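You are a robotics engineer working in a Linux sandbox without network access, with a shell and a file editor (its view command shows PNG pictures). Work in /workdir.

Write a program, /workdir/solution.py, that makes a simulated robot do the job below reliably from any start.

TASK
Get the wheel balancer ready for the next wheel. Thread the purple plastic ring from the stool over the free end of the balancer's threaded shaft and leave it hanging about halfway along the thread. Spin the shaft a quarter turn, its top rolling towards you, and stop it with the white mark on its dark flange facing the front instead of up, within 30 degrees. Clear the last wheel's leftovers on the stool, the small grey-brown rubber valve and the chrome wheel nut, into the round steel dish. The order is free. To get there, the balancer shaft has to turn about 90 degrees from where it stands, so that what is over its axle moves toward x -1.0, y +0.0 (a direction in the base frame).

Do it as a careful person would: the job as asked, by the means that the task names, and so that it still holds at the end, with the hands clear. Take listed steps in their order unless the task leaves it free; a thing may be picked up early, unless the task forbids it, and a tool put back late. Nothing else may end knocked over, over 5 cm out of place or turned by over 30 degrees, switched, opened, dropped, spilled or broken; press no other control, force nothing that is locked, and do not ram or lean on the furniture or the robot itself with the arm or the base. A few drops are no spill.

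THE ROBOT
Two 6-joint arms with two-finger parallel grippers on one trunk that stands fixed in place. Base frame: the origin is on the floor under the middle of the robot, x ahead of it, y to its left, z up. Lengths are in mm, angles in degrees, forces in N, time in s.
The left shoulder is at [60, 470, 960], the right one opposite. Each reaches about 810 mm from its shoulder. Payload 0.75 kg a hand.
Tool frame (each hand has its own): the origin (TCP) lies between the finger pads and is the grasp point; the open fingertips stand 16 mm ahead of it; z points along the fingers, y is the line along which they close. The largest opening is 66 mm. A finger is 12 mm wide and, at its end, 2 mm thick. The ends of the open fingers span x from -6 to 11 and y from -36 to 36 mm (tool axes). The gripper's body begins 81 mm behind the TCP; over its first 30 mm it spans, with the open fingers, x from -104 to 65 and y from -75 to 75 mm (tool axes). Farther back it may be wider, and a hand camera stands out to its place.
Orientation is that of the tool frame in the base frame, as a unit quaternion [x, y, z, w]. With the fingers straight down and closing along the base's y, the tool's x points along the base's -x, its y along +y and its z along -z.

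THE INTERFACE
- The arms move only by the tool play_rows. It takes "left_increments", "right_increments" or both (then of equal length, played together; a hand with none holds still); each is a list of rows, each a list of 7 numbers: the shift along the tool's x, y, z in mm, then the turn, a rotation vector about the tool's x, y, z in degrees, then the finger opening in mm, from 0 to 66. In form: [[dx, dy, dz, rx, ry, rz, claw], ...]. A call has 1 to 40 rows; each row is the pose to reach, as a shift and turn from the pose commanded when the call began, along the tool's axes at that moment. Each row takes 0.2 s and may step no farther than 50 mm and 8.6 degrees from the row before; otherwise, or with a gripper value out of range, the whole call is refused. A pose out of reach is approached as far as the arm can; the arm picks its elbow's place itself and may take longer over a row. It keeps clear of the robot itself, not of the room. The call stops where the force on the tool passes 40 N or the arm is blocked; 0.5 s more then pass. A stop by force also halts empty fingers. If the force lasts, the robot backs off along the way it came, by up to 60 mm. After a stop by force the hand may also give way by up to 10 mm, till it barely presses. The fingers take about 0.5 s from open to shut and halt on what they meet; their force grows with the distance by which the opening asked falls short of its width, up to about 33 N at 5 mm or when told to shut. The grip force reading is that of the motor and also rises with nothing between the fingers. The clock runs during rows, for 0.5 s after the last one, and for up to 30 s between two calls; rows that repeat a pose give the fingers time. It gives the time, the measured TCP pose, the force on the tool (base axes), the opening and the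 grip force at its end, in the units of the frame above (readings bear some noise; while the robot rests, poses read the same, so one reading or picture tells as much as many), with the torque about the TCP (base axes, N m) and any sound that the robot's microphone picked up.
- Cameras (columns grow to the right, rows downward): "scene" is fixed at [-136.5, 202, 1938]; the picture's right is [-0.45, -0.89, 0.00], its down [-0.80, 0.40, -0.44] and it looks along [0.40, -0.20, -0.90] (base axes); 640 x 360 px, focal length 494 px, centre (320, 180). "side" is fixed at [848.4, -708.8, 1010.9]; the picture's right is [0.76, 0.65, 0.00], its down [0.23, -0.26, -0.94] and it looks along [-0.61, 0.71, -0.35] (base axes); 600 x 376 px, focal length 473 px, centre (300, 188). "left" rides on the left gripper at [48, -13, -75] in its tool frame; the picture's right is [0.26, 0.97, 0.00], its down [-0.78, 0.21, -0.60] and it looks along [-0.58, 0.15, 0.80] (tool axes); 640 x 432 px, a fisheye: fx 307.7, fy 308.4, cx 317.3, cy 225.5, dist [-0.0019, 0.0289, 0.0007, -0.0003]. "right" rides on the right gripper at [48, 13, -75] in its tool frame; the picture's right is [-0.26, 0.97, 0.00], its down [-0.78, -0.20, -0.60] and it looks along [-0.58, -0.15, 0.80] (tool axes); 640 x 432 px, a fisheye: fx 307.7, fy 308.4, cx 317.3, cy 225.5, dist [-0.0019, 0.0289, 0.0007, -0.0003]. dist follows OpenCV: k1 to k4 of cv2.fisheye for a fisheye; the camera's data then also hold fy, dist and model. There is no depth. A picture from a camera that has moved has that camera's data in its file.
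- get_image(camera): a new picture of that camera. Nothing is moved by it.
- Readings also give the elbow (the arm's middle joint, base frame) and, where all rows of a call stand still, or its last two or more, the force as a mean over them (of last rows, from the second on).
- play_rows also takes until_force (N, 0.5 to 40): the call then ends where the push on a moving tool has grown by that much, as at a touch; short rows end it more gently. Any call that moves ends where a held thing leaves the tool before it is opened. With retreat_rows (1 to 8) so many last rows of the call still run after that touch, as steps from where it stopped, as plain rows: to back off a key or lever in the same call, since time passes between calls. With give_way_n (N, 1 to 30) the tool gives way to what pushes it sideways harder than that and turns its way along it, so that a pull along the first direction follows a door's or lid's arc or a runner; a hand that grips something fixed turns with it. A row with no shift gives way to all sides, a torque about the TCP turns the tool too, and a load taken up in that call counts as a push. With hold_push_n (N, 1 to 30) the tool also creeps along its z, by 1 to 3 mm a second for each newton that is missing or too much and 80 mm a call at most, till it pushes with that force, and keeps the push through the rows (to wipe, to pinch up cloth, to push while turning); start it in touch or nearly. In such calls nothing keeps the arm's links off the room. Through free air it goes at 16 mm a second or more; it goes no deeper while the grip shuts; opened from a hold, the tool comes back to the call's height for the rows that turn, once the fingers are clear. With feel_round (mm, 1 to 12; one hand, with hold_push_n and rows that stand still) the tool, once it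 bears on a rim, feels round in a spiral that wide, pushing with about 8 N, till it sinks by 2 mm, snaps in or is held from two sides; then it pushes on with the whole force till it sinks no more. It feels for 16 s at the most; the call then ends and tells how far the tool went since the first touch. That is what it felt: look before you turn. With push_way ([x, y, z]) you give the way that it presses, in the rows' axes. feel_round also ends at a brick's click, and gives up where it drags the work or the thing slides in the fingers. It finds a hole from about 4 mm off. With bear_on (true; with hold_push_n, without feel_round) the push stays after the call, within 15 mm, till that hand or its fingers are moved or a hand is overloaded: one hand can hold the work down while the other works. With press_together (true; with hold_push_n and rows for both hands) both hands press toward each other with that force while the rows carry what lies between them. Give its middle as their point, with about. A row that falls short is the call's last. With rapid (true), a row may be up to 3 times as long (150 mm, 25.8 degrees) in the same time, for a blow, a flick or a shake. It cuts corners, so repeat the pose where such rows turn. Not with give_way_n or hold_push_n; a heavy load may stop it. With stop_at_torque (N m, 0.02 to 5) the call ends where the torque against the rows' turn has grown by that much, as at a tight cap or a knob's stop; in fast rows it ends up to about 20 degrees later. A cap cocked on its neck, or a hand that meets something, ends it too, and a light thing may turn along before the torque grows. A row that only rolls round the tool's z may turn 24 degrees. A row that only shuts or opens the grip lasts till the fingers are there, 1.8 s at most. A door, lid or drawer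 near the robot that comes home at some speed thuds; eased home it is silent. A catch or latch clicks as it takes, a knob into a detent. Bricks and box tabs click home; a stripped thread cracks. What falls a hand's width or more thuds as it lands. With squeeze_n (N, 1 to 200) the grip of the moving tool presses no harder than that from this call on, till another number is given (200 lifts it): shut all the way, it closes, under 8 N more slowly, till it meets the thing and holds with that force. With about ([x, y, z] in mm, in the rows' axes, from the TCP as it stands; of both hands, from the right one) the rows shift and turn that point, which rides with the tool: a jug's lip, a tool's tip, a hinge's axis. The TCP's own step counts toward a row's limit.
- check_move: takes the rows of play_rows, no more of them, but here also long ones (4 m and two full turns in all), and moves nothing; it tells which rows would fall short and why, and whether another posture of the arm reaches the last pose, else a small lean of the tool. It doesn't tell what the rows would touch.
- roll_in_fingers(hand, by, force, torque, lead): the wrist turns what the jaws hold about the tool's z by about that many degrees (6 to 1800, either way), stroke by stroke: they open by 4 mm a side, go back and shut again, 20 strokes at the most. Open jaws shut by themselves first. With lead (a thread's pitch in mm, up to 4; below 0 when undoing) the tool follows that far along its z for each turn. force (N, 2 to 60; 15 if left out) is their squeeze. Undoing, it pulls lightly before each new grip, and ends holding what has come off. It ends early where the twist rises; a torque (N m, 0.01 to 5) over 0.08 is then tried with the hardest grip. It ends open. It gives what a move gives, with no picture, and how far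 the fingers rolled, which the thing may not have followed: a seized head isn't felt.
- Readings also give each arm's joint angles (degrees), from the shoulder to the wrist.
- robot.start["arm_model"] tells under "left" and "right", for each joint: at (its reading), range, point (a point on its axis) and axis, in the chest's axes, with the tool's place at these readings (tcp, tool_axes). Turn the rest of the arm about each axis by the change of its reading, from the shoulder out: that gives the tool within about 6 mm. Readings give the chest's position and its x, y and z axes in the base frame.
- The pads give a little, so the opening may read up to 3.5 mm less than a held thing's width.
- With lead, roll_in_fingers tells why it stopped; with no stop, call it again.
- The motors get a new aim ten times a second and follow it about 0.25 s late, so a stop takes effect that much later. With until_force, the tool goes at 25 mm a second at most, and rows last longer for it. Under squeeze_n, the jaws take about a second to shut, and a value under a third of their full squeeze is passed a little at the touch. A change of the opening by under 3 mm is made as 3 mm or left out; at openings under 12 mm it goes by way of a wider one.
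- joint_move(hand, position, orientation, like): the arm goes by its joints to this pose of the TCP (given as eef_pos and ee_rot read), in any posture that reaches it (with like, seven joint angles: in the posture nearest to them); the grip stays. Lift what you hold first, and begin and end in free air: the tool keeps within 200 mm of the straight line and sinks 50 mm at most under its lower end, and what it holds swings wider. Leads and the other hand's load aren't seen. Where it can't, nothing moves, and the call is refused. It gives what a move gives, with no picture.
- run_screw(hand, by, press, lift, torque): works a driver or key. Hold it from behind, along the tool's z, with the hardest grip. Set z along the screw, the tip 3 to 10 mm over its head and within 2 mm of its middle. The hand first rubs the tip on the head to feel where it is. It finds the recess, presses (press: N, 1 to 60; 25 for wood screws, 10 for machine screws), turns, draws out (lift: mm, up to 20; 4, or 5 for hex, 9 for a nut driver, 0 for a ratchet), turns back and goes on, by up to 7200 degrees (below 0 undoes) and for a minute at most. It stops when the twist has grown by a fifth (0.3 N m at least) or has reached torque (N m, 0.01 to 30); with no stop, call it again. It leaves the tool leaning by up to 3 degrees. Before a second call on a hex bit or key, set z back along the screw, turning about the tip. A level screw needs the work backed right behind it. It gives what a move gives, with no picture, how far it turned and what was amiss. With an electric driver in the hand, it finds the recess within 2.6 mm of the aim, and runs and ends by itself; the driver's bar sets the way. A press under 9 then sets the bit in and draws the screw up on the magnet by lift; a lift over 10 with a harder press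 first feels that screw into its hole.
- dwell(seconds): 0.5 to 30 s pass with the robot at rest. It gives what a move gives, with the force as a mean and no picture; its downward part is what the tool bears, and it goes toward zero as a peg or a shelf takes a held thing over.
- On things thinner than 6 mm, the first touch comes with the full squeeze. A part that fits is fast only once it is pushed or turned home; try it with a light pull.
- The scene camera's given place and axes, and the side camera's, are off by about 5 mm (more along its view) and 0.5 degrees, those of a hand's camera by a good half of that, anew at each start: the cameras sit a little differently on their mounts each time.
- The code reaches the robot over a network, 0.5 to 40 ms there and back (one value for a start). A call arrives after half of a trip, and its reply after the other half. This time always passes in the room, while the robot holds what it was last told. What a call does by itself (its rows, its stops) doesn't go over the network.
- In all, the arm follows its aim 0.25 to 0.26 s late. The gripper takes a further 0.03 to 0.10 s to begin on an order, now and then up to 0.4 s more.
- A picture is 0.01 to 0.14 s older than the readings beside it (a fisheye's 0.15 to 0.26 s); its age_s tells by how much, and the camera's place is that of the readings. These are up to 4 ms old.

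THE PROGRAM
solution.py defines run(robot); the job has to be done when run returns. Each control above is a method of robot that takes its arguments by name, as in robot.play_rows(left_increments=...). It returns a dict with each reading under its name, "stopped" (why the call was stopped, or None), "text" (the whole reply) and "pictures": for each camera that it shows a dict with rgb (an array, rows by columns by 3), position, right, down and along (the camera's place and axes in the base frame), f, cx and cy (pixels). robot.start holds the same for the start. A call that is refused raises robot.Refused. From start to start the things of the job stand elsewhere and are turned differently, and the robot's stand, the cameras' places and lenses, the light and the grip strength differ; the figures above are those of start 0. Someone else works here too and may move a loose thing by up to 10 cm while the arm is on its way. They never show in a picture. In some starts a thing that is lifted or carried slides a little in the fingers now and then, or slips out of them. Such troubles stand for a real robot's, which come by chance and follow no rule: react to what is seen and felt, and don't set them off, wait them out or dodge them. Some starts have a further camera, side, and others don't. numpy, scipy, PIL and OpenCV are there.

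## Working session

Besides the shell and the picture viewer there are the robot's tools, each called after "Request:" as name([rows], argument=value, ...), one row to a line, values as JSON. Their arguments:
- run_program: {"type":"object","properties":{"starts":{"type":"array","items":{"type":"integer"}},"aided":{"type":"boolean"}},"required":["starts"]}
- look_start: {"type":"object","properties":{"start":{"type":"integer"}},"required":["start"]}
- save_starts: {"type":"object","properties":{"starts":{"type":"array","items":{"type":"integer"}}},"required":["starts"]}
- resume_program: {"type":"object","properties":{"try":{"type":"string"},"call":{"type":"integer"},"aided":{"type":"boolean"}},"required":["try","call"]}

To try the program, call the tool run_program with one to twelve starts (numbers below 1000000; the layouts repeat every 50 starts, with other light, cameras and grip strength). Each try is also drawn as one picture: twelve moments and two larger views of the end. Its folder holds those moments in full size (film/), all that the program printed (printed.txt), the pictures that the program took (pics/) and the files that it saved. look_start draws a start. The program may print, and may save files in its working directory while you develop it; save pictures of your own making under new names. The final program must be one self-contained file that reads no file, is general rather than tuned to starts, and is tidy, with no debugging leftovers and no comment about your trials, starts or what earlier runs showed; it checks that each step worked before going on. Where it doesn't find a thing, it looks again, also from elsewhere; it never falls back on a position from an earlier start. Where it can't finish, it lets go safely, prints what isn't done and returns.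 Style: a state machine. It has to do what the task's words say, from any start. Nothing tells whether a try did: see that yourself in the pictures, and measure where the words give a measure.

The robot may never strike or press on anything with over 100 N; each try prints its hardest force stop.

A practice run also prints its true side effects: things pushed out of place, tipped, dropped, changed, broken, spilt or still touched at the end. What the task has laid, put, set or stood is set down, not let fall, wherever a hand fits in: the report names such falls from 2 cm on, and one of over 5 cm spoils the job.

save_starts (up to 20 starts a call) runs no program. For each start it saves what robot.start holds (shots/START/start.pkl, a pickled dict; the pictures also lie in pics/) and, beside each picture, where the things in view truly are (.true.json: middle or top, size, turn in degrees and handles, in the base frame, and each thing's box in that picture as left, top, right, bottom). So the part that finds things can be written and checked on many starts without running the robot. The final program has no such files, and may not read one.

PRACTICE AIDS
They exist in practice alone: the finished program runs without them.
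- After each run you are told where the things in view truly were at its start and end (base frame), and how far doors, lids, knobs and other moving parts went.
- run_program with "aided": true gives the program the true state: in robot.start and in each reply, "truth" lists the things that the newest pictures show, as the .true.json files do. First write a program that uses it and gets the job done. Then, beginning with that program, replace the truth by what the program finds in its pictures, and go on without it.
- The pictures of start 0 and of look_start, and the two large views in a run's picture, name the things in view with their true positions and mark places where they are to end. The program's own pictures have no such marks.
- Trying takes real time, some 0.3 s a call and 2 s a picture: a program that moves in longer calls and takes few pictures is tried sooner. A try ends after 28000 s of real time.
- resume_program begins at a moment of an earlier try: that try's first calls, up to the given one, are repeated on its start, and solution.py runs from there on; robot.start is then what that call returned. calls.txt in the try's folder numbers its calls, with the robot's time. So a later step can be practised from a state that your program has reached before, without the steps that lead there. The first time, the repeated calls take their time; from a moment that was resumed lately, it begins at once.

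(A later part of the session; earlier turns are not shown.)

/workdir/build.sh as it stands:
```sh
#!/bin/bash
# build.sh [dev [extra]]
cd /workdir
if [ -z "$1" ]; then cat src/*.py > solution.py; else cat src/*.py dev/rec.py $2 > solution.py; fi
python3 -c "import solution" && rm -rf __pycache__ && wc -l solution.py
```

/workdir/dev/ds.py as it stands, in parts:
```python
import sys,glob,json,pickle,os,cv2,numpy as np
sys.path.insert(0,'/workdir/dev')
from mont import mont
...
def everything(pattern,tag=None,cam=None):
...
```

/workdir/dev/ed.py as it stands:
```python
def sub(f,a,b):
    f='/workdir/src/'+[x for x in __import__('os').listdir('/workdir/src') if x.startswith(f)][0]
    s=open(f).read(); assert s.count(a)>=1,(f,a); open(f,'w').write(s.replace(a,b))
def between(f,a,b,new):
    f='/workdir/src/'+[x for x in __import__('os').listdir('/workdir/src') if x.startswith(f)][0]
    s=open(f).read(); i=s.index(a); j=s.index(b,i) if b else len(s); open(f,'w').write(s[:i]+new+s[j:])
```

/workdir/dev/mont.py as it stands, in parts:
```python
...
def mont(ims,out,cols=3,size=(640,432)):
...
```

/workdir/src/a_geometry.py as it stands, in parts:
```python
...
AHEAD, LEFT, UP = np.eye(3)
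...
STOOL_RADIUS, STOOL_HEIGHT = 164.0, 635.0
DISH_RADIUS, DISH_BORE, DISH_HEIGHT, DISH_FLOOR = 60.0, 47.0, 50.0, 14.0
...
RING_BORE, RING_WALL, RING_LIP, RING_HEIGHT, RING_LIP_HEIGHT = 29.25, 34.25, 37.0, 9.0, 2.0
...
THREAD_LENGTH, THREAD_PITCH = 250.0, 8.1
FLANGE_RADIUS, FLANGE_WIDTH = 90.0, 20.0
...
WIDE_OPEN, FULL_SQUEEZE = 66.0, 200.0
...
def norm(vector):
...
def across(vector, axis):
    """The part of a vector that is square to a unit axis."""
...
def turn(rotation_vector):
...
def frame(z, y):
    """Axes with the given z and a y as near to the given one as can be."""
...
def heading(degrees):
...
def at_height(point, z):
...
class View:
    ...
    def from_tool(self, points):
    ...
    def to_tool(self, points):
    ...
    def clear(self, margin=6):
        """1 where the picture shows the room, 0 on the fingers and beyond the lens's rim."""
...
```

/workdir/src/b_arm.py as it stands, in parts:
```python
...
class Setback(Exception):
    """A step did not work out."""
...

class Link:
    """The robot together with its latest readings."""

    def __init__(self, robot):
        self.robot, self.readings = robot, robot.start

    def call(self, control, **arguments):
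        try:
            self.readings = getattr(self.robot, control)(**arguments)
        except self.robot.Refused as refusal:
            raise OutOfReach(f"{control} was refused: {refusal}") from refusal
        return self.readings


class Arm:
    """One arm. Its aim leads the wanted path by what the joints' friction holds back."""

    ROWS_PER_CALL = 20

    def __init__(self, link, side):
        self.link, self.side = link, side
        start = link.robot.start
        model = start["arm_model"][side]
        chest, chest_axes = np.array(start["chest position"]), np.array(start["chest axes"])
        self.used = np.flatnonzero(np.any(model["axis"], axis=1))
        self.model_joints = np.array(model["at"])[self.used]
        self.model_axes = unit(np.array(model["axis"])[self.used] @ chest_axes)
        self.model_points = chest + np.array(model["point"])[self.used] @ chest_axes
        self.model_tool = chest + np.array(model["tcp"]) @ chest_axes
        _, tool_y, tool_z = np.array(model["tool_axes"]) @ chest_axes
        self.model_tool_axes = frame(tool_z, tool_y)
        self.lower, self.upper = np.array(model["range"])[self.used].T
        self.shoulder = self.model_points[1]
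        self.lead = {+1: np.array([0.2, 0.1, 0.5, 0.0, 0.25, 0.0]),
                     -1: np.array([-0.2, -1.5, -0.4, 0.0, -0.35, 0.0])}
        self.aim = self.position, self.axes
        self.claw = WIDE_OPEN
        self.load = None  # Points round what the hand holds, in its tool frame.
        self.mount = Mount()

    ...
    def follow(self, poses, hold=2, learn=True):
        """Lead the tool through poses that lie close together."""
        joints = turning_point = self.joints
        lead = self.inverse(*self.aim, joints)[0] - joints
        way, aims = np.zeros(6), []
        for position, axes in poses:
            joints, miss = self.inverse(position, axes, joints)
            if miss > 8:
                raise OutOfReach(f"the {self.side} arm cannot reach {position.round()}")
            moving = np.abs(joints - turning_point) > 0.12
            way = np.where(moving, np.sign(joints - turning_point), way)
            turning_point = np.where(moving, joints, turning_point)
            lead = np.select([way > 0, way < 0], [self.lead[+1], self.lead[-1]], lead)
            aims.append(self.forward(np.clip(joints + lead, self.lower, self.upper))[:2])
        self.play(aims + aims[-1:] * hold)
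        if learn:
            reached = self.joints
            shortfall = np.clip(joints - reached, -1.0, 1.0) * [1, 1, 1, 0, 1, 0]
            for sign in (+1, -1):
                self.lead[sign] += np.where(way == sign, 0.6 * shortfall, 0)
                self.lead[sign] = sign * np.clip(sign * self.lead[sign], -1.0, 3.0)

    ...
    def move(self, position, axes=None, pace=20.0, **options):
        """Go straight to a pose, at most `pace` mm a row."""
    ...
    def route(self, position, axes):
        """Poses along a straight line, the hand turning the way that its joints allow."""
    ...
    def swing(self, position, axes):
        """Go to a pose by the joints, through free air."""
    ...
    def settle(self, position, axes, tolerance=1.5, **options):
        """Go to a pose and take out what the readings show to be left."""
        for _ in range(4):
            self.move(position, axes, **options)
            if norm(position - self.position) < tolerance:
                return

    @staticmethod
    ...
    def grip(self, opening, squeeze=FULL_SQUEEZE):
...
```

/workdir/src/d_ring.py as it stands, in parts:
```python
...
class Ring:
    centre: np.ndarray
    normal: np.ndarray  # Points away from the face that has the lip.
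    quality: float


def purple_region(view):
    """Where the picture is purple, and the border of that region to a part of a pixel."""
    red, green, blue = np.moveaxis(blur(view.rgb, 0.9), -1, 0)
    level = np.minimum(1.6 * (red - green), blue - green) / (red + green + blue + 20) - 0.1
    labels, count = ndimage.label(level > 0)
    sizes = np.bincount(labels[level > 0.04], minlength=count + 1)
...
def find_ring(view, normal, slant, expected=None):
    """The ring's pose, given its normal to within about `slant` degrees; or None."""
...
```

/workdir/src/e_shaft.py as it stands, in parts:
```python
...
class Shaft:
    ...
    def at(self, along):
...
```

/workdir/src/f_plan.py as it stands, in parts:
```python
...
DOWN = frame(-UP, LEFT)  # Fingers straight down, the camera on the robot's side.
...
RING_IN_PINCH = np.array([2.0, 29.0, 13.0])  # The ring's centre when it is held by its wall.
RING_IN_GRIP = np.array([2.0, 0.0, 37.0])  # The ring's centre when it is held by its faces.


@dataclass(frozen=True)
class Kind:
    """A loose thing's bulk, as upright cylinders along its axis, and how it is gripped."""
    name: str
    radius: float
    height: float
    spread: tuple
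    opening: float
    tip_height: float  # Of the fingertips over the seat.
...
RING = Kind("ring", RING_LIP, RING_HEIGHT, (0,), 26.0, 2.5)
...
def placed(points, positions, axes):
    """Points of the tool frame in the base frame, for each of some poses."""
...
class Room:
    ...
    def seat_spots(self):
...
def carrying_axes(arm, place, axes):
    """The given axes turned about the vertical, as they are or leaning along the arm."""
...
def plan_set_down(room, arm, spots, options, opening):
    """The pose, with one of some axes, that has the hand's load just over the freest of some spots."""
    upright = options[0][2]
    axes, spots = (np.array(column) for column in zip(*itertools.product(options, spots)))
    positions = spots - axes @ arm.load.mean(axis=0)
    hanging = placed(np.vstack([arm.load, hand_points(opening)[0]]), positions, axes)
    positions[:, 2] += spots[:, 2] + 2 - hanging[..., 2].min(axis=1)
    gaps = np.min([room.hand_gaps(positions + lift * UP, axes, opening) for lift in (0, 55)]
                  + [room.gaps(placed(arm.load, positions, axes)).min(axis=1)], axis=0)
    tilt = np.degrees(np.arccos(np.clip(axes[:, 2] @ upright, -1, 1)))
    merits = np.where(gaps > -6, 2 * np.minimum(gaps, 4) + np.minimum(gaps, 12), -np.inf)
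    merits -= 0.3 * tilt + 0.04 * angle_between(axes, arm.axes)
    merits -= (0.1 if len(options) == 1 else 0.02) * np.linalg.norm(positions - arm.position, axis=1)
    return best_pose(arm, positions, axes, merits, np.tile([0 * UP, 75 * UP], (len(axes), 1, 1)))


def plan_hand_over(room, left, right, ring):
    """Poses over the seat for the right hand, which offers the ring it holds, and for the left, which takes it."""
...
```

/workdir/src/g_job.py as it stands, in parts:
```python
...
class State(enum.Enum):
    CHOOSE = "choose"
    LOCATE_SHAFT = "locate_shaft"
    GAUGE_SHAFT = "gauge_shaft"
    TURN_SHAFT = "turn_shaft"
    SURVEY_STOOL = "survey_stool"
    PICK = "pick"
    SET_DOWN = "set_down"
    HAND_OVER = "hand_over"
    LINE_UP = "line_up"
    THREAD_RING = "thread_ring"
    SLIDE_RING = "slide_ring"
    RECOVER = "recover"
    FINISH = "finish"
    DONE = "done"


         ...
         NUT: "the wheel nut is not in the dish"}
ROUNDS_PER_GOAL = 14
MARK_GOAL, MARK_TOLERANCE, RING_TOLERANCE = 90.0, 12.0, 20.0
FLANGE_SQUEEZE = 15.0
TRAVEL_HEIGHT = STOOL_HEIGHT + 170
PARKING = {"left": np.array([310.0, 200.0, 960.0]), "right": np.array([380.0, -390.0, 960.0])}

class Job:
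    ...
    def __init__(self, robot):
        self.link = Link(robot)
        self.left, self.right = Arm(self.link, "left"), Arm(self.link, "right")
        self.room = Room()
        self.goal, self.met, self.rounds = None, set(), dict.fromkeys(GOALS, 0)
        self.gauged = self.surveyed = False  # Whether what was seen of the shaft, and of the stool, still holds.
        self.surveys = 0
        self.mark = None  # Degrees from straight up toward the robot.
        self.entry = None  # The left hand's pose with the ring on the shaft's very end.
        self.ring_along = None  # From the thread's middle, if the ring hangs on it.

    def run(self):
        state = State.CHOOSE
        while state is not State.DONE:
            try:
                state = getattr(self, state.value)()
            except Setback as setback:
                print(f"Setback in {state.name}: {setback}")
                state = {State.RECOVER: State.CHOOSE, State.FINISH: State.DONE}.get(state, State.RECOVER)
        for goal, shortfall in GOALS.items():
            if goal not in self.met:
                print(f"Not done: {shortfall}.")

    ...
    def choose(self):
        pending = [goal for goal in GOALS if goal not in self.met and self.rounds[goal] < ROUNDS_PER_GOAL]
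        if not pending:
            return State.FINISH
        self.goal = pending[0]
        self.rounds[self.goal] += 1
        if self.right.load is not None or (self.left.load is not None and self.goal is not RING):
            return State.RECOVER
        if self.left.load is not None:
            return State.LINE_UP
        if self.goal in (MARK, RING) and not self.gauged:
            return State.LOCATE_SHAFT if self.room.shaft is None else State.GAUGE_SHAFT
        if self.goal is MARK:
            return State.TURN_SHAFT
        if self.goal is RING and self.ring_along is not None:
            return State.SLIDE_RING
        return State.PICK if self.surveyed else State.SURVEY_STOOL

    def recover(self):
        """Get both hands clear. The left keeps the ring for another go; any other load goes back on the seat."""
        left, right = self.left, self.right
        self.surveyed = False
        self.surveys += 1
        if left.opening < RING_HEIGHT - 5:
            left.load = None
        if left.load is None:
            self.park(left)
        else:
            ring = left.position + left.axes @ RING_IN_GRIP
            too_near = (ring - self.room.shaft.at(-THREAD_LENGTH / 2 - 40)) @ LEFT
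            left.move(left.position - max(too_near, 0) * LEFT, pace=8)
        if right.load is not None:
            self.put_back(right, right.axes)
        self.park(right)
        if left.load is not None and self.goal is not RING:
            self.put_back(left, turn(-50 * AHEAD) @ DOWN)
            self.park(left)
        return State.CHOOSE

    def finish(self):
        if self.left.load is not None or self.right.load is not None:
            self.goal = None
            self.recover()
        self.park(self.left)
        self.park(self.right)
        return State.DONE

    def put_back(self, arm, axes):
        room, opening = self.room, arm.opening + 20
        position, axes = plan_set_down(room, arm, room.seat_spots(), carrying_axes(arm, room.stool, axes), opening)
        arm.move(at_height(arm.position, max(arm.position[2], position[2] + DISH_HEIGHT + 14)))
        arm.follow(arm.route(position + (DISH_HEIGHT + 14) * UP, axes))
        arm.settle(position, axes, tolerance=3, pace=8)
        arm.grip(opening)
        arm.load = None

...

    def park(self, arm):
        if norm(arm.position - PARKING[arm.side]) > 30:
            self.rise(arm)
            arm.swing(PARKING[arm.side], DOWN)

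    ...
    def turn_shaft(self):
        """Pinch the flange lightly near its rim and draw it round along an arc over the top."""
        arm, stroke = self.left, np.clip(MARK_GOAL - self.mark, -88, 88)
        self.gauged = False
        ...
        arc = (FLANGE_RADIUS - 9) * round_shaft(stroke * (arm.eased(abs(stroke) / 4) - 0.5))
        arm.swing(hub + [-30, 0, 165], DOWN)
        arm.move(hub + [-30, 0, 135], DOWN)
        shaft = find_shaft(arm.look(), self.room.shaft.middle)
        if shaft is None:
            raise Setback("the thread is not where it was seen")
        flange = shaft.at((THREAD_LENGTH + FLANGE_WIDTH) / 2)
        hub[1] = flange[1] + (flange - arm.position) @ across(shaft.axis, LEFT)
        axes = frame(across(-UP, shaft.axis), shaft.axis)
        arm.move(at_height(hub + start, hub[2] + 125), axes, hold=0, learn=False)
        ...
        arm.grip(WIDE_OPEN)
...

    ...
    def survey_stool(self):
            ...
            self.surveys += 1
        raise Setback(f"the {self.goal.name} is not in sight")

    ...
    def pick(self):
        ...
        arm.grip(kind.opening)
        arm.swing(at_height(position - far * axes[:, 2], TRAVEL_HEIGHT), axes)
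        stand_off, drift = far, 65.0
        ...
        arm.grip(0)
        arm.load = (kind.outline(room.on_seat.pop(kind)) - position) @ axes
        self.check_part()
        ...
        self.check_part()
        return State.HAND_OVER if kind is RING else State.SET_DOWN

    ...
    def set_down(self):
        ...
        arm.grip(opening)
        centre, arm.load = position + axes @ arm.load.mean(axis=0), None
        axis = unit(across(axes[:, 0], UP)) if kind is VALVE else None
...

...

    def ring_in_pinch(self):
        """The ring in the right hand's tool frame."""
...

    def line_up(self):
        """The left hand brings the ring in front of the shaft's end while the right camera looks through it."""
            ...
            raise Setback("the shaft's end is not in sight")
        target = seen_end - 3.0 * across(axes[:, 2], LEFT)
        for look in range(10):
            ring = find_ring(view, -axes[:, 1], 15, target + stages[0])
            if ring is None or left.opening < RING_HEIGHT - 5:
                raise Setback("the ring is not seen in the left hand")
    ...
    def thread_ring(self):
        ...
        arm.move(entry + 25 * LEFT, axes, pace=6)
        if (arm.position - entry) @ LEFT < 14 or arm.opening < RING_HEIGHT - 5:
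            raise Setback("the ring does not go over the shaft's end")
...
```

View /workdir/m2.png

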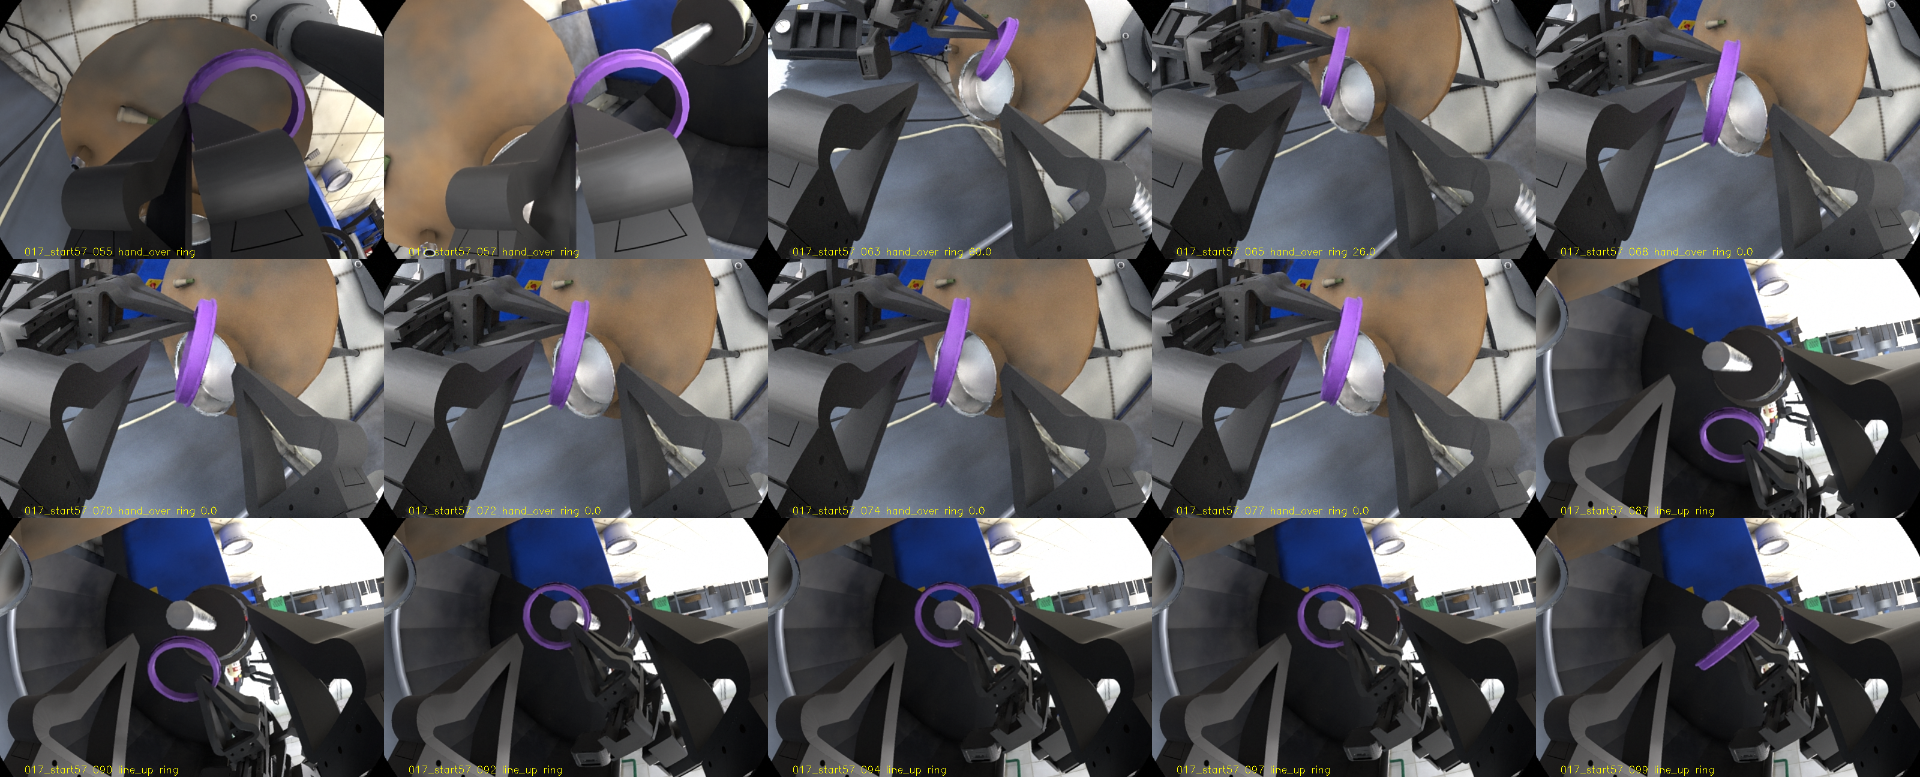

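View /workdir/m.png

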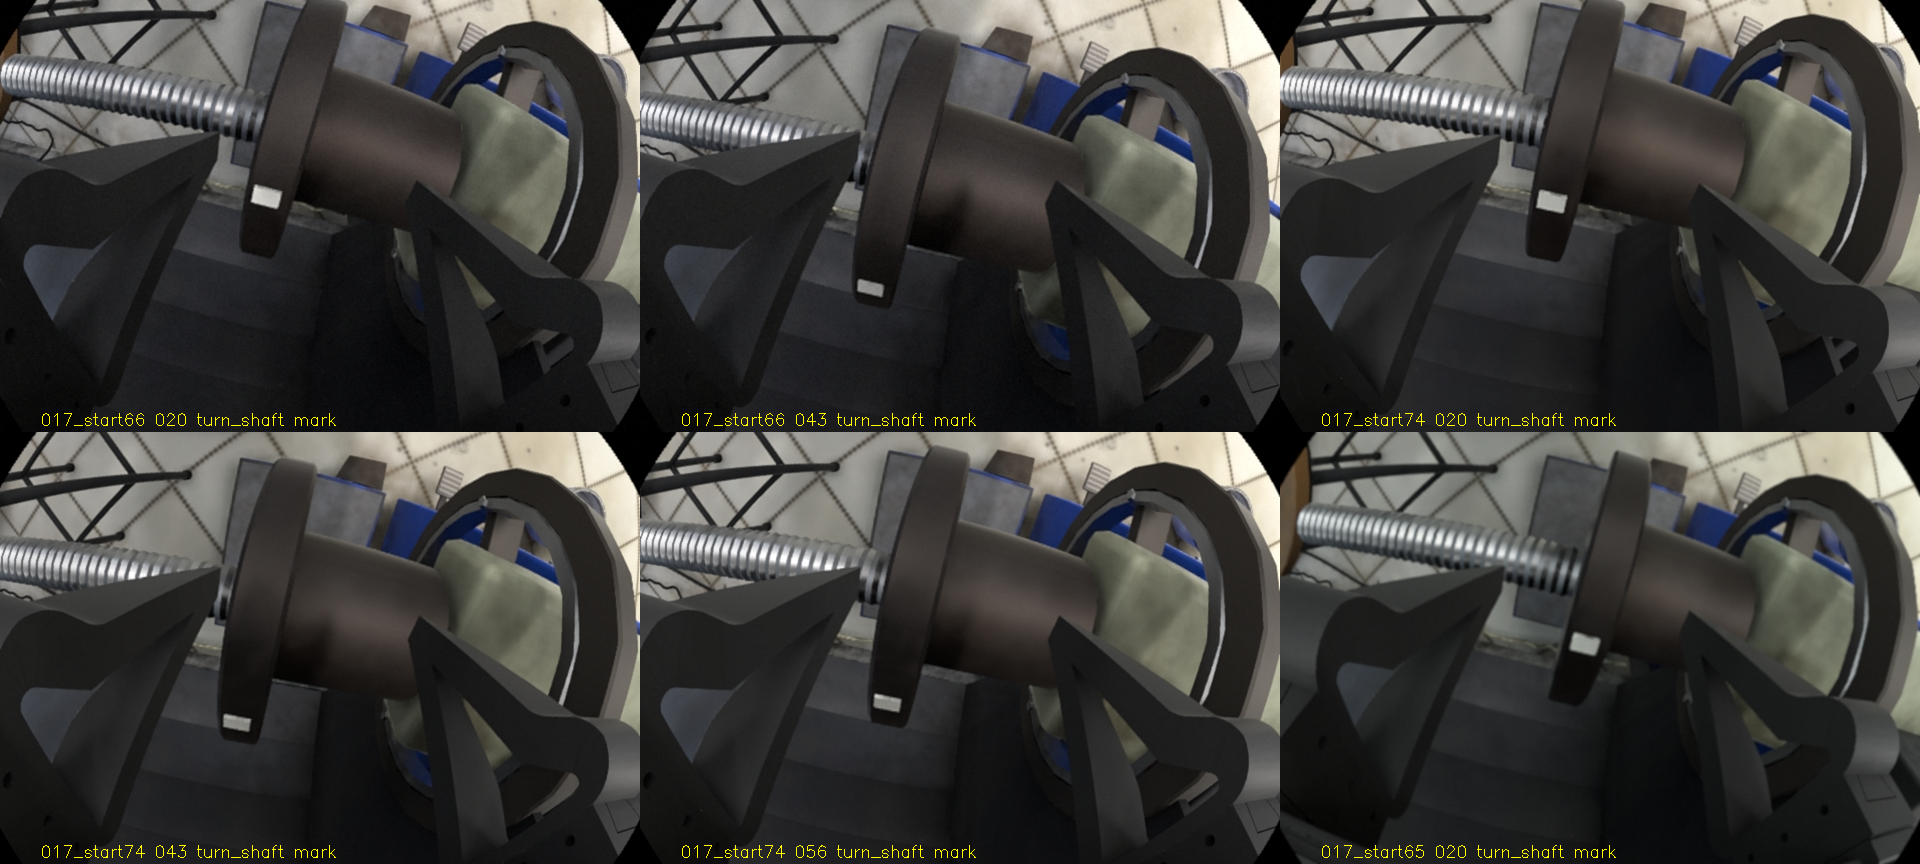

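```bash
cd /workdir && cat > /tmp/m1.py <<'EOF'
import sys; sys.path.insert(0,'/workdir/dev')
from ds import *
ims=[]
for r in ('017_start57','017_start62','017_start63'):
    E=everything(r,'line_up')[-5:]
    for e in E:
        im=cv2.imread(e['file'])[70:290,190:430]; im=np.clip(255*(im/255.)**0.6,0,255).astype(np.uint8); im=cv2.resize(im,None,fx=1.6,fy=1.6,interpolation=cv2.INTER_CUBIC)
        cv2.putText(im,f"{r} {os.path.basename(e['file'])[:3]} w{e['r']['left_width']}",(2,14),0,.5,(0,255,255),1); ims.append(im)
    ims+=[ims[-1]*0]*(5-len(E))
mont(ims,'/workdir/m.png',5,(384,352))
EOF
python3 /tmp/m1.py; cat > /tmp/t.py <<'EOF'
import re,glob
for r in sorted(glob.glob('/workdir/runs/01[47]_*')):
    L=open(r+'/log.txt').read().split('\n'); tag=''; o={}
    for i,l in enumerate(L):
        if 'LOOK' in l: tag=l.split()[3]
        m=re.search(r'find_shaft Shaft\(middle=\(\[(.*?)\]',l)
        if m and (tag=='locate_shaft' or tag not in o): o[tag]=[round(float(x)) for x in m.group(1).split(',')]
        if tag=='turn_shaft' and 'grip 0' in l and 'pinch' not in o:
            m=re.search(r'at \[(.*?)\]',L[i+1]); o['pinch']=round(float(m.group(1).split()[1])-135)
    print(r[-12:],o)
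EOF
python3 /tmp/t.py; grep -h "l grip 0 -> [0-9]\.\|l grip 0 -> 1" runs/01[47]_*/log.txt
```

```text
s/014_start0 {'locate_shaft': [419, 90, 698], 'gauge_shaft': [415, 86, 701], 'turn_shaft': [428, 101, 699], 'pinch': 90}
s/014_start1 {'locate_shaft': [422, 94, 697], 'gauge_shaft': [416, 81, 703], 'turn_shaft': [424, 106, 694], 'pinch': 92}
/014_start10 {'locate_shaft': [519, 250, 698], 'gauge_shaft': [526, 248, 693], 'turn_shaft': [518, 241, 693], 'pinch': 245}
/014_start11 {'locate_shaft': [471, 142, 698], 'gauge_shaft': [462, 134, 703], 'turn_shaft': [478, 138, 702], 'pinch': 140}
s/014_start3 {'locate_shaft': [469, 198, 699], 'gauge_shaft': [464, 208, 693], 'turn_shaft': [472, 198, 709], 'pinch': 197}
s/014_start7 {'locate_shaft': [420, 154, 694], 'gauge_shaft': [412, 118, 699], 'turn_shaft': [401, 156, 679], 'pinch': 142}
s/014_start8 {'locate_shaft': [421, 97, 698], 'gauge_shaft': [409, 93, 692], 'turn_shaft': [407, 89, 699], 'pinch': 94}
s/014_start9 {'locate_shaft': [418, 146, 699], 'gauge_shaft': [419, 149, 695], 'turn_shaft': [421, 152, 698], 'pinch': 144}
/017_start57 {'locate_shaft': [421, 152, 694], 'gauge_shaft': [413, 129, 700], 'turn_shaft': [405, 158, 680], 'pinch': 141}
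/017_start62 {'locate_shaft': [521, 243, 699], 'gauge_shaft': [522, 242, 704], 'turn_shaft': [529, 255, 702], 'pinch': 244}
/017_start63 {'locate_shaft': [373, 98, 696], 'gauge_shaft': [373, 92, 702], 'turn_shaft': [368, 103, 689], 'pinch': 94}
/017_start64 {'locate_shaft': [421, 141, 698], 'gauge_shaft': [407, 128, 700], 'turn_shaft': [423, 155, 701], 'pinch': 139}
/017_start65 {'locate_shaft': [421, 141, 695], 'gauge_shaft': [417, 132, 701], 'turn_shaft': [424, 153, 694], 'pinch': 141}
/017_start66 {'locate_shaft': [420, 202, 698], 'gauge_shaft': [429, 206, 698], 'turn_shaft': [414, 231, 694], 'pinch': 197}
/017_start71 {'locate_shaft': [421, 191, 697], 'gauge_shaft': [403, 181, 698], 'turn_shaft': [427, 190, 703], 'pinch': 191}
/017_start72 {'locate_shaft': [416, 208, 696], 'gauge_shaft': [447, 219, 697], 'turn_shaft': [408, 190, 689], 'pinch': 201}
/017_start73 {'locate_shaft': [422, 193, 698], 'gauge_shaft': [412, 179, 698], 'turn_shaft': [416, 196, 694], 'pinch': 191}
/017_start74 {'locate_shaft': [421, 148, 698], 'gauge_shaft': [432, 159, 699], 'turn_shaft': [420, 179, 694], 'pinch': 146}
51   l grip 0 -> 8.1 33.1 F [-13.  16.   8.]
63   l grip 0 -> 7.8 33.1 F [ 7. -9. -3.]
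52   l grip 0 -> 7.8 25.0 F [-1.  1.  5.]
52   l grip 0 -> 7.9 32.6 F [-19.  18.   7.]
59   l grip 0 -> 8.0 28.6 F [-16.  19.   6.]
53   l grip 0 -> 8.0 21.9 F [-10.  14.   6.]
51   l grip 0 -> 6.4 28.0 F [-11.  14.   6.]
63   l grip 0 -> 6.8 32.8 F [-2.  1. -0.]
54   l grip 0 -> 7.8 33.6 F [-2.  3.  3.]
56   l grip 0 -> 8.0 32.9 F [-8.  9.  5.]
62   l grip 0 -> 8.0 21.8 F [-0.  3.  4.]
64   l grip 0 -> 7.8 33.2 F [-2.  4. -1.]
79   l grip 0 -> 7.8 32.7 F [ 0.  0. -0.]
57   l grip 0 -> 7.7 33.0 F [-16.  18.   6.]
59   l grip 0 -> 7.8 32.9 F [-12.  12.   6.]
56   l grip 0 -> 6.6 32.4 F [-2.  3.  4.]
88   l grip 0 -> 8.2 23.8 F [ 12. -18.  -3.]
```

View /workdir/m.png

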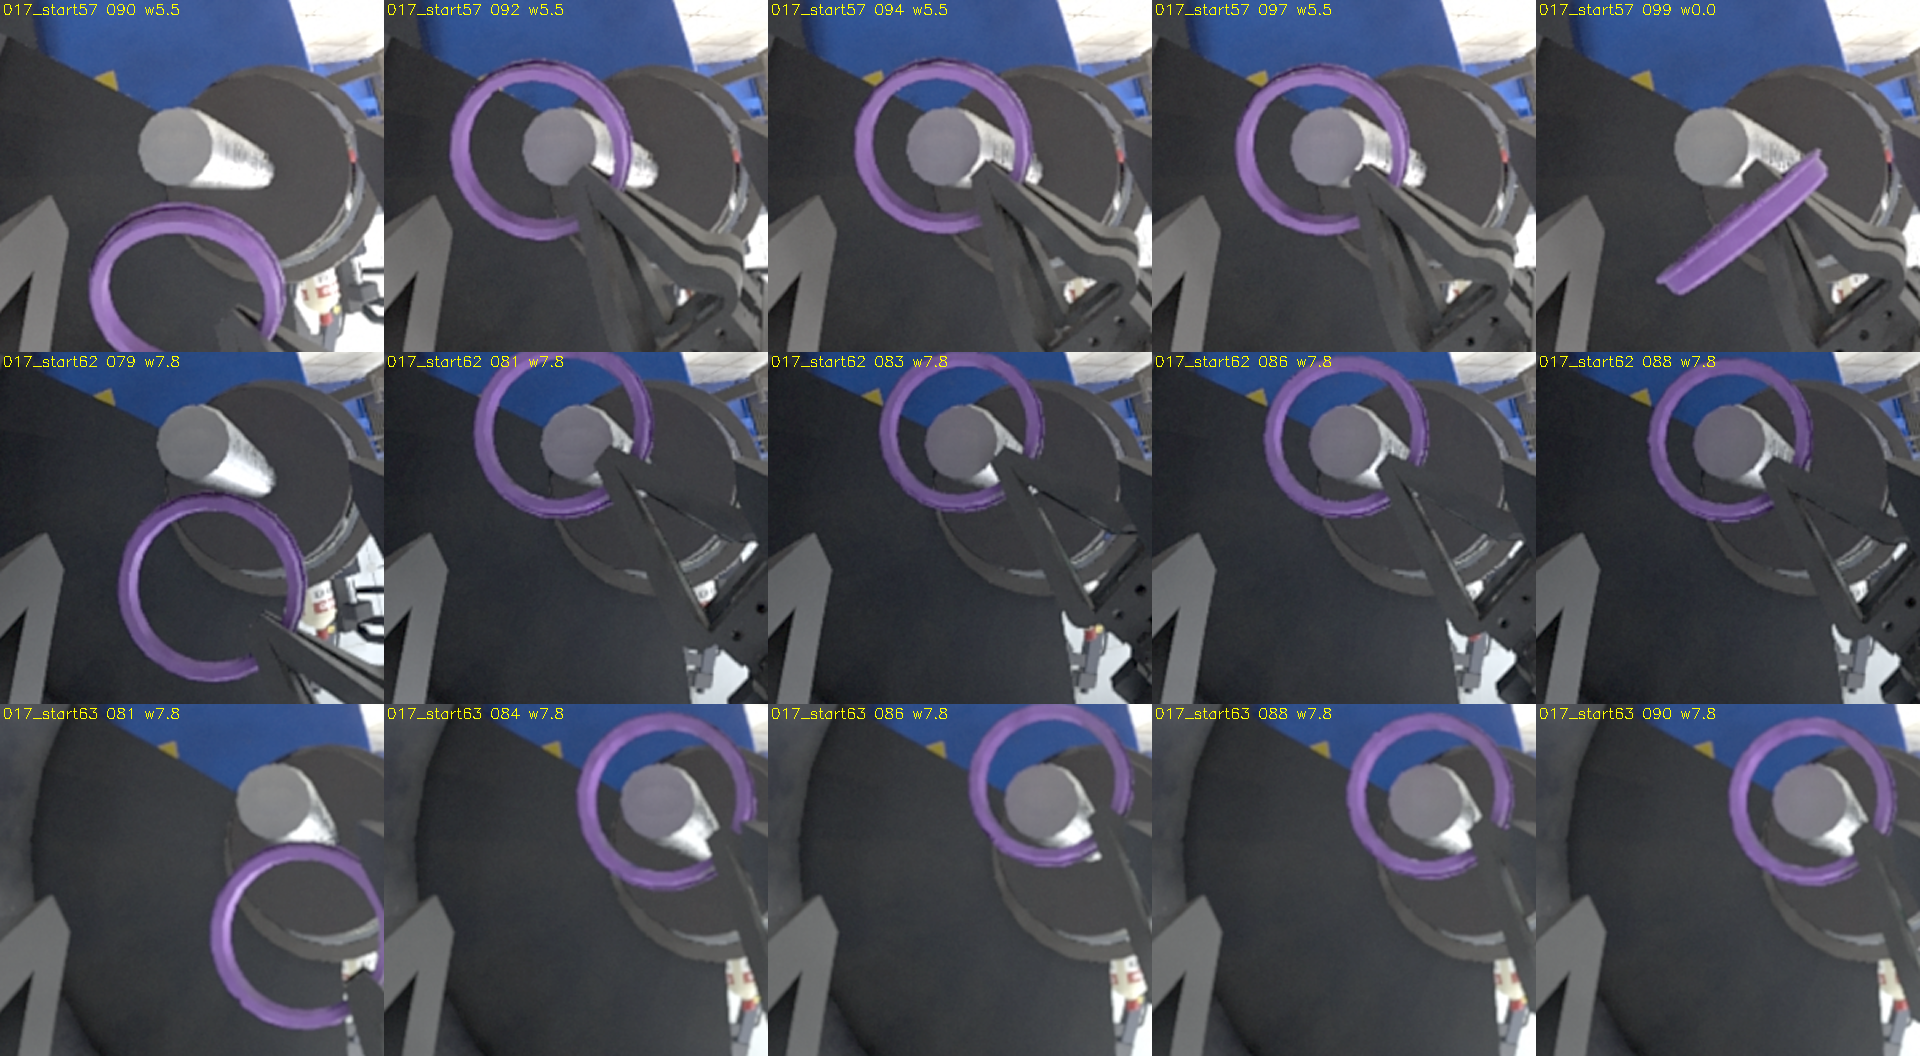

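```bash
cd /workdir && cat > /tmp/t.py <<'EOF'
import re,glob
for r in sorted(glob.glob('/workdir/runs/01[0-47]_*')):
    try: L=open(r+'/log.txt').read().split('\n')
    except: continue
    tag=''; last=None; n=0
    for i,l in enumerate(L):
        if 'LOOK' in l: tag=l.split()[3]+l.split()[2]; n+=tag=='hand_overleft'
        if 'find_ring Ring' in l and tag=='hand_overleft': last=l[l.index('tool'):]
        if tag=='hand_overleft' and 'l grip 0' in l:
            ws=[]
            for m in L[i+1:]:
                if 'l grip' in m: break
                k=re.search(r'l at .* w (\S+)',m)
                if k: ws.append(k.group(1))
            print(r[-11:],n,last[:-5],l.split('->')[1][:10],ws[0:1],ws[-1:])
EOF
python3 /tmp/t.py
```

```text
/012_start2 4 tool [-0.1 -2.  37.4] n [ -0.6 -57.    1.2]  7.8 33.3  ['7.8'] ['7.8']
/012_start4 4 tool [ 1.4 -0.9 37.6] n [ -2.9 -56.8  -4.1]  8.1 22.3  ['8.1'] ['8.1']
/013_start5 4 tool [ 0.7 -0.8 38.7] n [  7.3 -56.4   4.4]  7.8 30.3  ['7.8'] ['7.8']
/014_start0 3 tool [ 2.2 -0.4 37.8] n [  0.4 -57.    1.4]  8.1 33.1  ['8.1'] ['8.1']
/014_start1 7 tool [ 0.8  2.2 38.1] n [  1.4 -57.    1.3]  7.8 33.1  ['7.8'] ['7.8']
014_start10 3 tool [ 0.4 -2.3 38.6] n [ -0.8 -57.    1.8]  7.8 25.0  ['7.8'] ['7.8']
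014_start11 3 tool [ 2.9 -2.2 38.1] n [ -1.5 -57.    0.1]  7.9 32.6  ['7.8'] ['7.8']
/014_start3 5 tool [ 1.5 -1.2 36.7] n [ -1.4 -56.8  -4.4]  8.0 28.6  ['8.0'] ['8.0']
/014_start8 3 tool [ 1.4 -2.8 36.4] n [  5.7 -56.7  -0.9]  8.0 21.9  ['8.0'] ['8.0']
/014_start9 3 tool [ 1.6 -0.9 35.4] n [  1.9 -57.   -0. ]  6.4 28.0  ['6.4'] ['6.4']
017_start57 7 tool [ 1.5 -3.4 34.5] n [  0.7 -57.    0.3]  6.8 32.8  ['6.2'] ['0.0']
017_start62 3 tool [ 4.3 -1.6 34.9] n [  0.3 -57.   -1.6]  7.8 33.6  ['7.8'] ['7.8']
017_start63 3 tool [-0.4  1.3 39. ] n [ -2.3 -56.7   5.4]  8.0 32.9  ['7.8'] ['7.8']
017_start64 4 tool [ 1.8  0.7 36.9] n [ -0.4 -57.    0.5]  8.0 21.8  ['7.6'] ['7.6']
017_start65 7 tool [ 4.2 -0.2 34.7] n [  0.3 -56.9  -2.9]  7.8 33.2  ['7.8'] ['7.8']
017_start66 5 tool [ 1.8 -0.1 34.6] n [  0.6 -57.   -0.7]  7.8 32.7  ['7.8'] ['7.8']
017_start71 3 tool [ 3.7 -0.8 37.2] n [ -0.7 -57.   -0.4]  7.7 33.0  ['7.7'] ['7.7']
017_start72 4 tool [ 2.5  0.4 36.7] n [ -1.5 -56.7   5.9]  7.8 32.9  ['7.8'] ['7.8']
017_start73 3 tool [ 1.4 -2.5 36. ] n [ -1.  -56.9   2.5]  6.6 32.4  ['6.6'] ['6.5']
017_start74 4 tool [ 0.6 -3.7 35.8] n [  0.  -57.   -0.4]  8.2 23.8  ['8.2'] ['8.2']
```

```bash
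cd /workdir && cat > /tmp/e.py <<'EOF'
import sys; sys.path.insert(0,'/workdir/dev')
from ed import *
# --- arm
sub('b','''class Link:''','''@dataclass
class Load:
    """What a hand holds."""
    outline: np.ndarray  # Points round it, in the tool frame.
    rest_axes: np.ndarray  # Tool axes with which it can be set down.


class Link:''')
sub('b','''        self.load = None  # Points round what the hand holds, in its tool frame.
''','''        self.load = None
''')
sub('b','''    ROWS_PER_CALL = 20
''','''    ROWS_PER_CALL = 20
    BLOCKED = 13.0  # A shortfall that friction does not explain.
''')
sub('b','''        if learn:
''','''        if learn and norm(position - self.position) < self.BLOCKED:
''')
sub('b','''            if norm(position - self.position) < tolerance:
                return
''','''            if norm(position - self.position) > self.BLOCKED:
                raise Setback(f"the {self.side} hand is blocked")
            if norm(position - self.position) < tolerance:
                return
''')
# --- plans
sub('f','RING_IN_GRIP = np.array([2.0, 0.0, 37.0])','RING_IN_GRIP = np.array([2.0, 0.0, 39.0])')
sub('f','''    positions = spots - axes @ arm.load.mean(axis=0)
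    hanging = placed(np.vstack([arm.load, hand_points''','''    outline = arm.load.outline
    positions = spots - axes @ outline.mean(axis=0)
    hanging = placed(np.vstack([outline, hand_points''')
sub('f','placed(arm.load, positions, axes)','placed(outline, positions, axes)')
sub('d','''    quality: float

''','''    quality: float

    def outline(self):
        axes = frame(self.normal, np.eye(3)[np.argmin(np.abs(self.normal))])
        rim = self.centre + RING_LIP * heading(np.arange(0, 360, 30.0)) @ axes.T
        return np.vstack([rim + side * RING_HEIGHT / 2 * self.normal for side in (-1, 1)])

''')
# --- job
sub('g','''    HAND_OVER = "hand_over"
''','''    OFFER_RING = "offer_ring"
    TAKE_RING = "take_ring"
''')
sub('g','State.HAND_OVER','State.OFFER_RING')
sub('g','ROUNDS_PER_GOAL = 14\n','ROUNDS_PER_GOAL, ROUNDS_PER_SEARCH = 18, 4\n')
sub('g','TRAVEL_HEIGHT = STOOL_HEIGHT + 170\n','FIRM_RING_WIDTH = RING_HEIGHT - 1.8  # A ring that sinks deeper into the pads is apt to roll over in them.\nTRAVEL_HEIGHT = {"left": 850.0, "right": 805.0}\n')
sub('g','''        self.entry = None ''','''        self.offered = None  # The ring that the right hand holds out, and the left hand's axes for taking it.
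        self.entry = None ''')
sub('g','except Setback as setback:','except (Setback, ValueError) as setback:')
sub('g','return State.PICK if self.surveyed else State.SURVEY_STOOL','return State.PICK if self.surveyed and self.goal in self.room.on_seat else State.SURVEY_STOOL')
between('g','    def recover(self):','    def finish(self):','''    def recover(self):
        """Get both hands clear. The left keeps a well-held ring for another go; other loads go back on the seat."""
        left, right = self.left, self.right
        self.surveyed = False
        self.surveys += 1
        if left.load is None:
            self.park(left)
        else:
            too_near = left.position[1] - self.room.shaft.at(-THREAD_LENGTH / 2 - 60)[1]
            left.move(left.position - max(too_near, 0) * LEFT, pace=8)
        if right.load is not None:
            self.put_back(right)
        self.park(right)
        if left.load is not None and (self.goal is not RING or not self.left_has_ring()):
            if self.left_has_ring() or self.ring_in_pinch(left) is not None:
                self.put_back(left)
            self.park(left)
        return State.CHOOSE

''')
between('g','    def put_back(self','    def park(self','''    def put_back(self, arm):
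        room, opening = self.room, arm.opening + 20
        options = carrying_axes(arm, room.stool, arm.load.rest_axes)
        position, axes = plan_set_down(room, arm, room.seat_spots(), options, opening)
        arm.move(at_height(arm.position, max(arm.position[2], position[2] + DISH_HEIGHT + 14)))
        arm.follow(arm.route(position + (DISH_HEIGHT + 14) * UP, axes))
        arm.move(position, axes, pace=8)
        arm.grip(opening)
        arm.load = None

    def rise(self, arm):
        """Back the empty hand out along its fingers, then take it up to where it can swing freely."""
        height = TRAVEL_HEIGHT[arm.side]
        if arm.claw == 0:
            arm.grip(min(arm.opening + 20, WIDE_OPEN))
        if arm.position[2] < height - 15:
            arm.move(arm.position - 25 * arm.axes[:, 2], hold=0, learn=False)
            arm.move(at_height(arm.position, max(arm.position[2], height)), hold=1)

''')
sub('g','''        flange = shaft.at((THREAD_LENGTH + FLANGE_WIDTH) / 2)
        hub[1] = flange[1] + (flange - arm.position) @ across(shaft.axis, LEFT)
''','')
sub('g','''        arm.swing(hub + [-30, 0, 165], DOWN)
        arm.move(hub + [-30, 0, 135], DOWN)
''','''        arm.swing(hub + [-10, -50, 165], DOWN)
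        arm.move(hub + [-10, -50, 135], DOWN)
''')
sub('g','''        raise Setback(f"the {self.goal.name} is not in sight")''','''        self.rounds[self.goal] += ROUNDS_PER_SEARCH
        raise Setback(f"the {self.goal.name} is not in sight")''')
sub('g','axes[:, 2], TRAVEL_HEIGHT), axes)','axes[:, 2], TRAVEL_HEIGHT[arm.side]), axes)')
sub('g','arm.load = (kind.outline(room.on_seat.pop(kind)) - position) @ axes','arm.load = Load((kind.outline(room.on_seat.pop(kind)) - position) @ axes, axes)')
sub('g','axes @ arm.load.mean(axis=0), None','axes @ arm.load.outline.mean(axis=0), None')
between('g','    def ring_in_pinch(self)','    def line_up(self)','''    def ring_in_pinch(self, arm):
        """The ring that a hand holds by its wall, in the tool frame; or None. The hand's load is set to match."""
        view = arm.look()
        ring = find_ring(view, -view.tool_axes[:, 2], 25, view.from_tool(RING_IN_PINCH))
        if ring is None or norm(ring.centre - view.tool) > 50:
            arm.load = None
            return None
        ring = Ring(view.to_tool(ring.centre), ring.normal @ view.tool_axes, ring.quality)
        arm.load = Load(ring.outline(), DOWN @ frame(-ring.normal, LEFT).T)
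        return ring

    def ring_in_right(self):
        ring = self.ring_in_pinch(self.right)
        if ring is None:
            raise Setback("the ring is not between the fingers")
        return ring

    def left_has_ring(self):
        """Whether the left hand's opening is that of the ring held by its faces."""
        return abs(self.left.opening - RING_HEIGHT) < 4

    def offer_ring(self):
        """The right hand holds the ring out over the seat and the left hand comes up to it."""
        left, right = self.left, self.right
        giving, (position, axes) = plan_hand_over(self.room, left, right, self.ring_in_right())
        right.follow(right.route(*giving))
        held = self.ring_in_right()
        self.offered = Ring(right.position + right.axes @ held.centre, right.axes @ held.normal, held.quality), axes
        left.grip(50)
        left.swing(position - 80 * axes[:, 2], axes)
        return State.TAKE_RING

    def take_ring(self):
        """The left hand takes the ring by its faces, which leaves its bore free; it grips anew till it is firm."""
        left, right, (ring, axes) = self.left, self.right, self.offered
        stand_off, holds = 60.0, [RING_IN_GRIP + [shift, 0, 0] for shift in (0, 3, -3, 1)]
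        for look in range(16):
            left.move(ring.centre - axes @ holds[0] - stand_off * axes[:, 2], axes, pace=12)
            view, expected = left.look(), ring.centre
            ring = find_ring(view, ring.normal, 15, expected)
            if ring is None or norm(ring.centre - expected) > 25 + stand_off:
                self.ring_in_right()
                raise Setback("the left hand does not see the ring")
            miss = view.to_tool(ring.centre) - holds[0]
            if stand_off > 0:
                axes = frame(across(axes[:, 2], ring.normal), -ring.normal)
            elif np.all(np.abs(miss) < np.array([3, 5, 2]) * (1 + look / 15)):
                left.grip(0)
                holds.pop(0)
                if self.left_has_ring() and (left.opening > FIRM_RING_WIDTH or not holds):
                    break
                left.grip(50)
                holds = holds or [RING_IN_GRIP]
            stand_off = 26.0 if stand_off > 26 or norm(miss[:2]) > 12 else 0.0
        else:
            raise Setback("the left hand does not get hold of the ring")
        right.grip(RING.opening)
        left.load, right.load = Load(Ring(RING_IN_GRIP, -LEFT, 1.0).outline(), turn(-50 * AHEAD) @ DOWN), None
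        right.move(right.position - 60 * right.axes[:, 2])
        return State.LINE_UP

''')
sub('g','if ring is None or left.opening < RING_HEIGHT - 5:','if ring is None or not self.left_has_ring():')
sub('g','< 14 or arm.opening < RING_HEIGHT - 5:','< 14 or not self.left_has_ring():')
sub('g','target = seen_end - 3.0 * across','target = seen_end - 2.5 * across')
EOF
python3 /tmp/e.py; ./build.sh dev; grep -n "hand_over" dev/t_plan.py | head -3; grep -n "load" dev/t_plan.py
```

```text
1642 solution.py
20:                g,t=plan_hand_over(room,La,Ra,Ring((s.centre+4.5*UP-p)@A,UP@A,1)); o+=f' give {J(Ra,*g)} take {J(La,*t)} h{g[0][2]:.0f}'
18:            s=room.on_seat.pop(k); Ra.load=(k.outline(s)-p)@A
28:                room.in_dish[k]=Sighting(at_height(p+A2@Ra.load.mean(0),649.),1,unit(across(A2[:,0],UP)))
```

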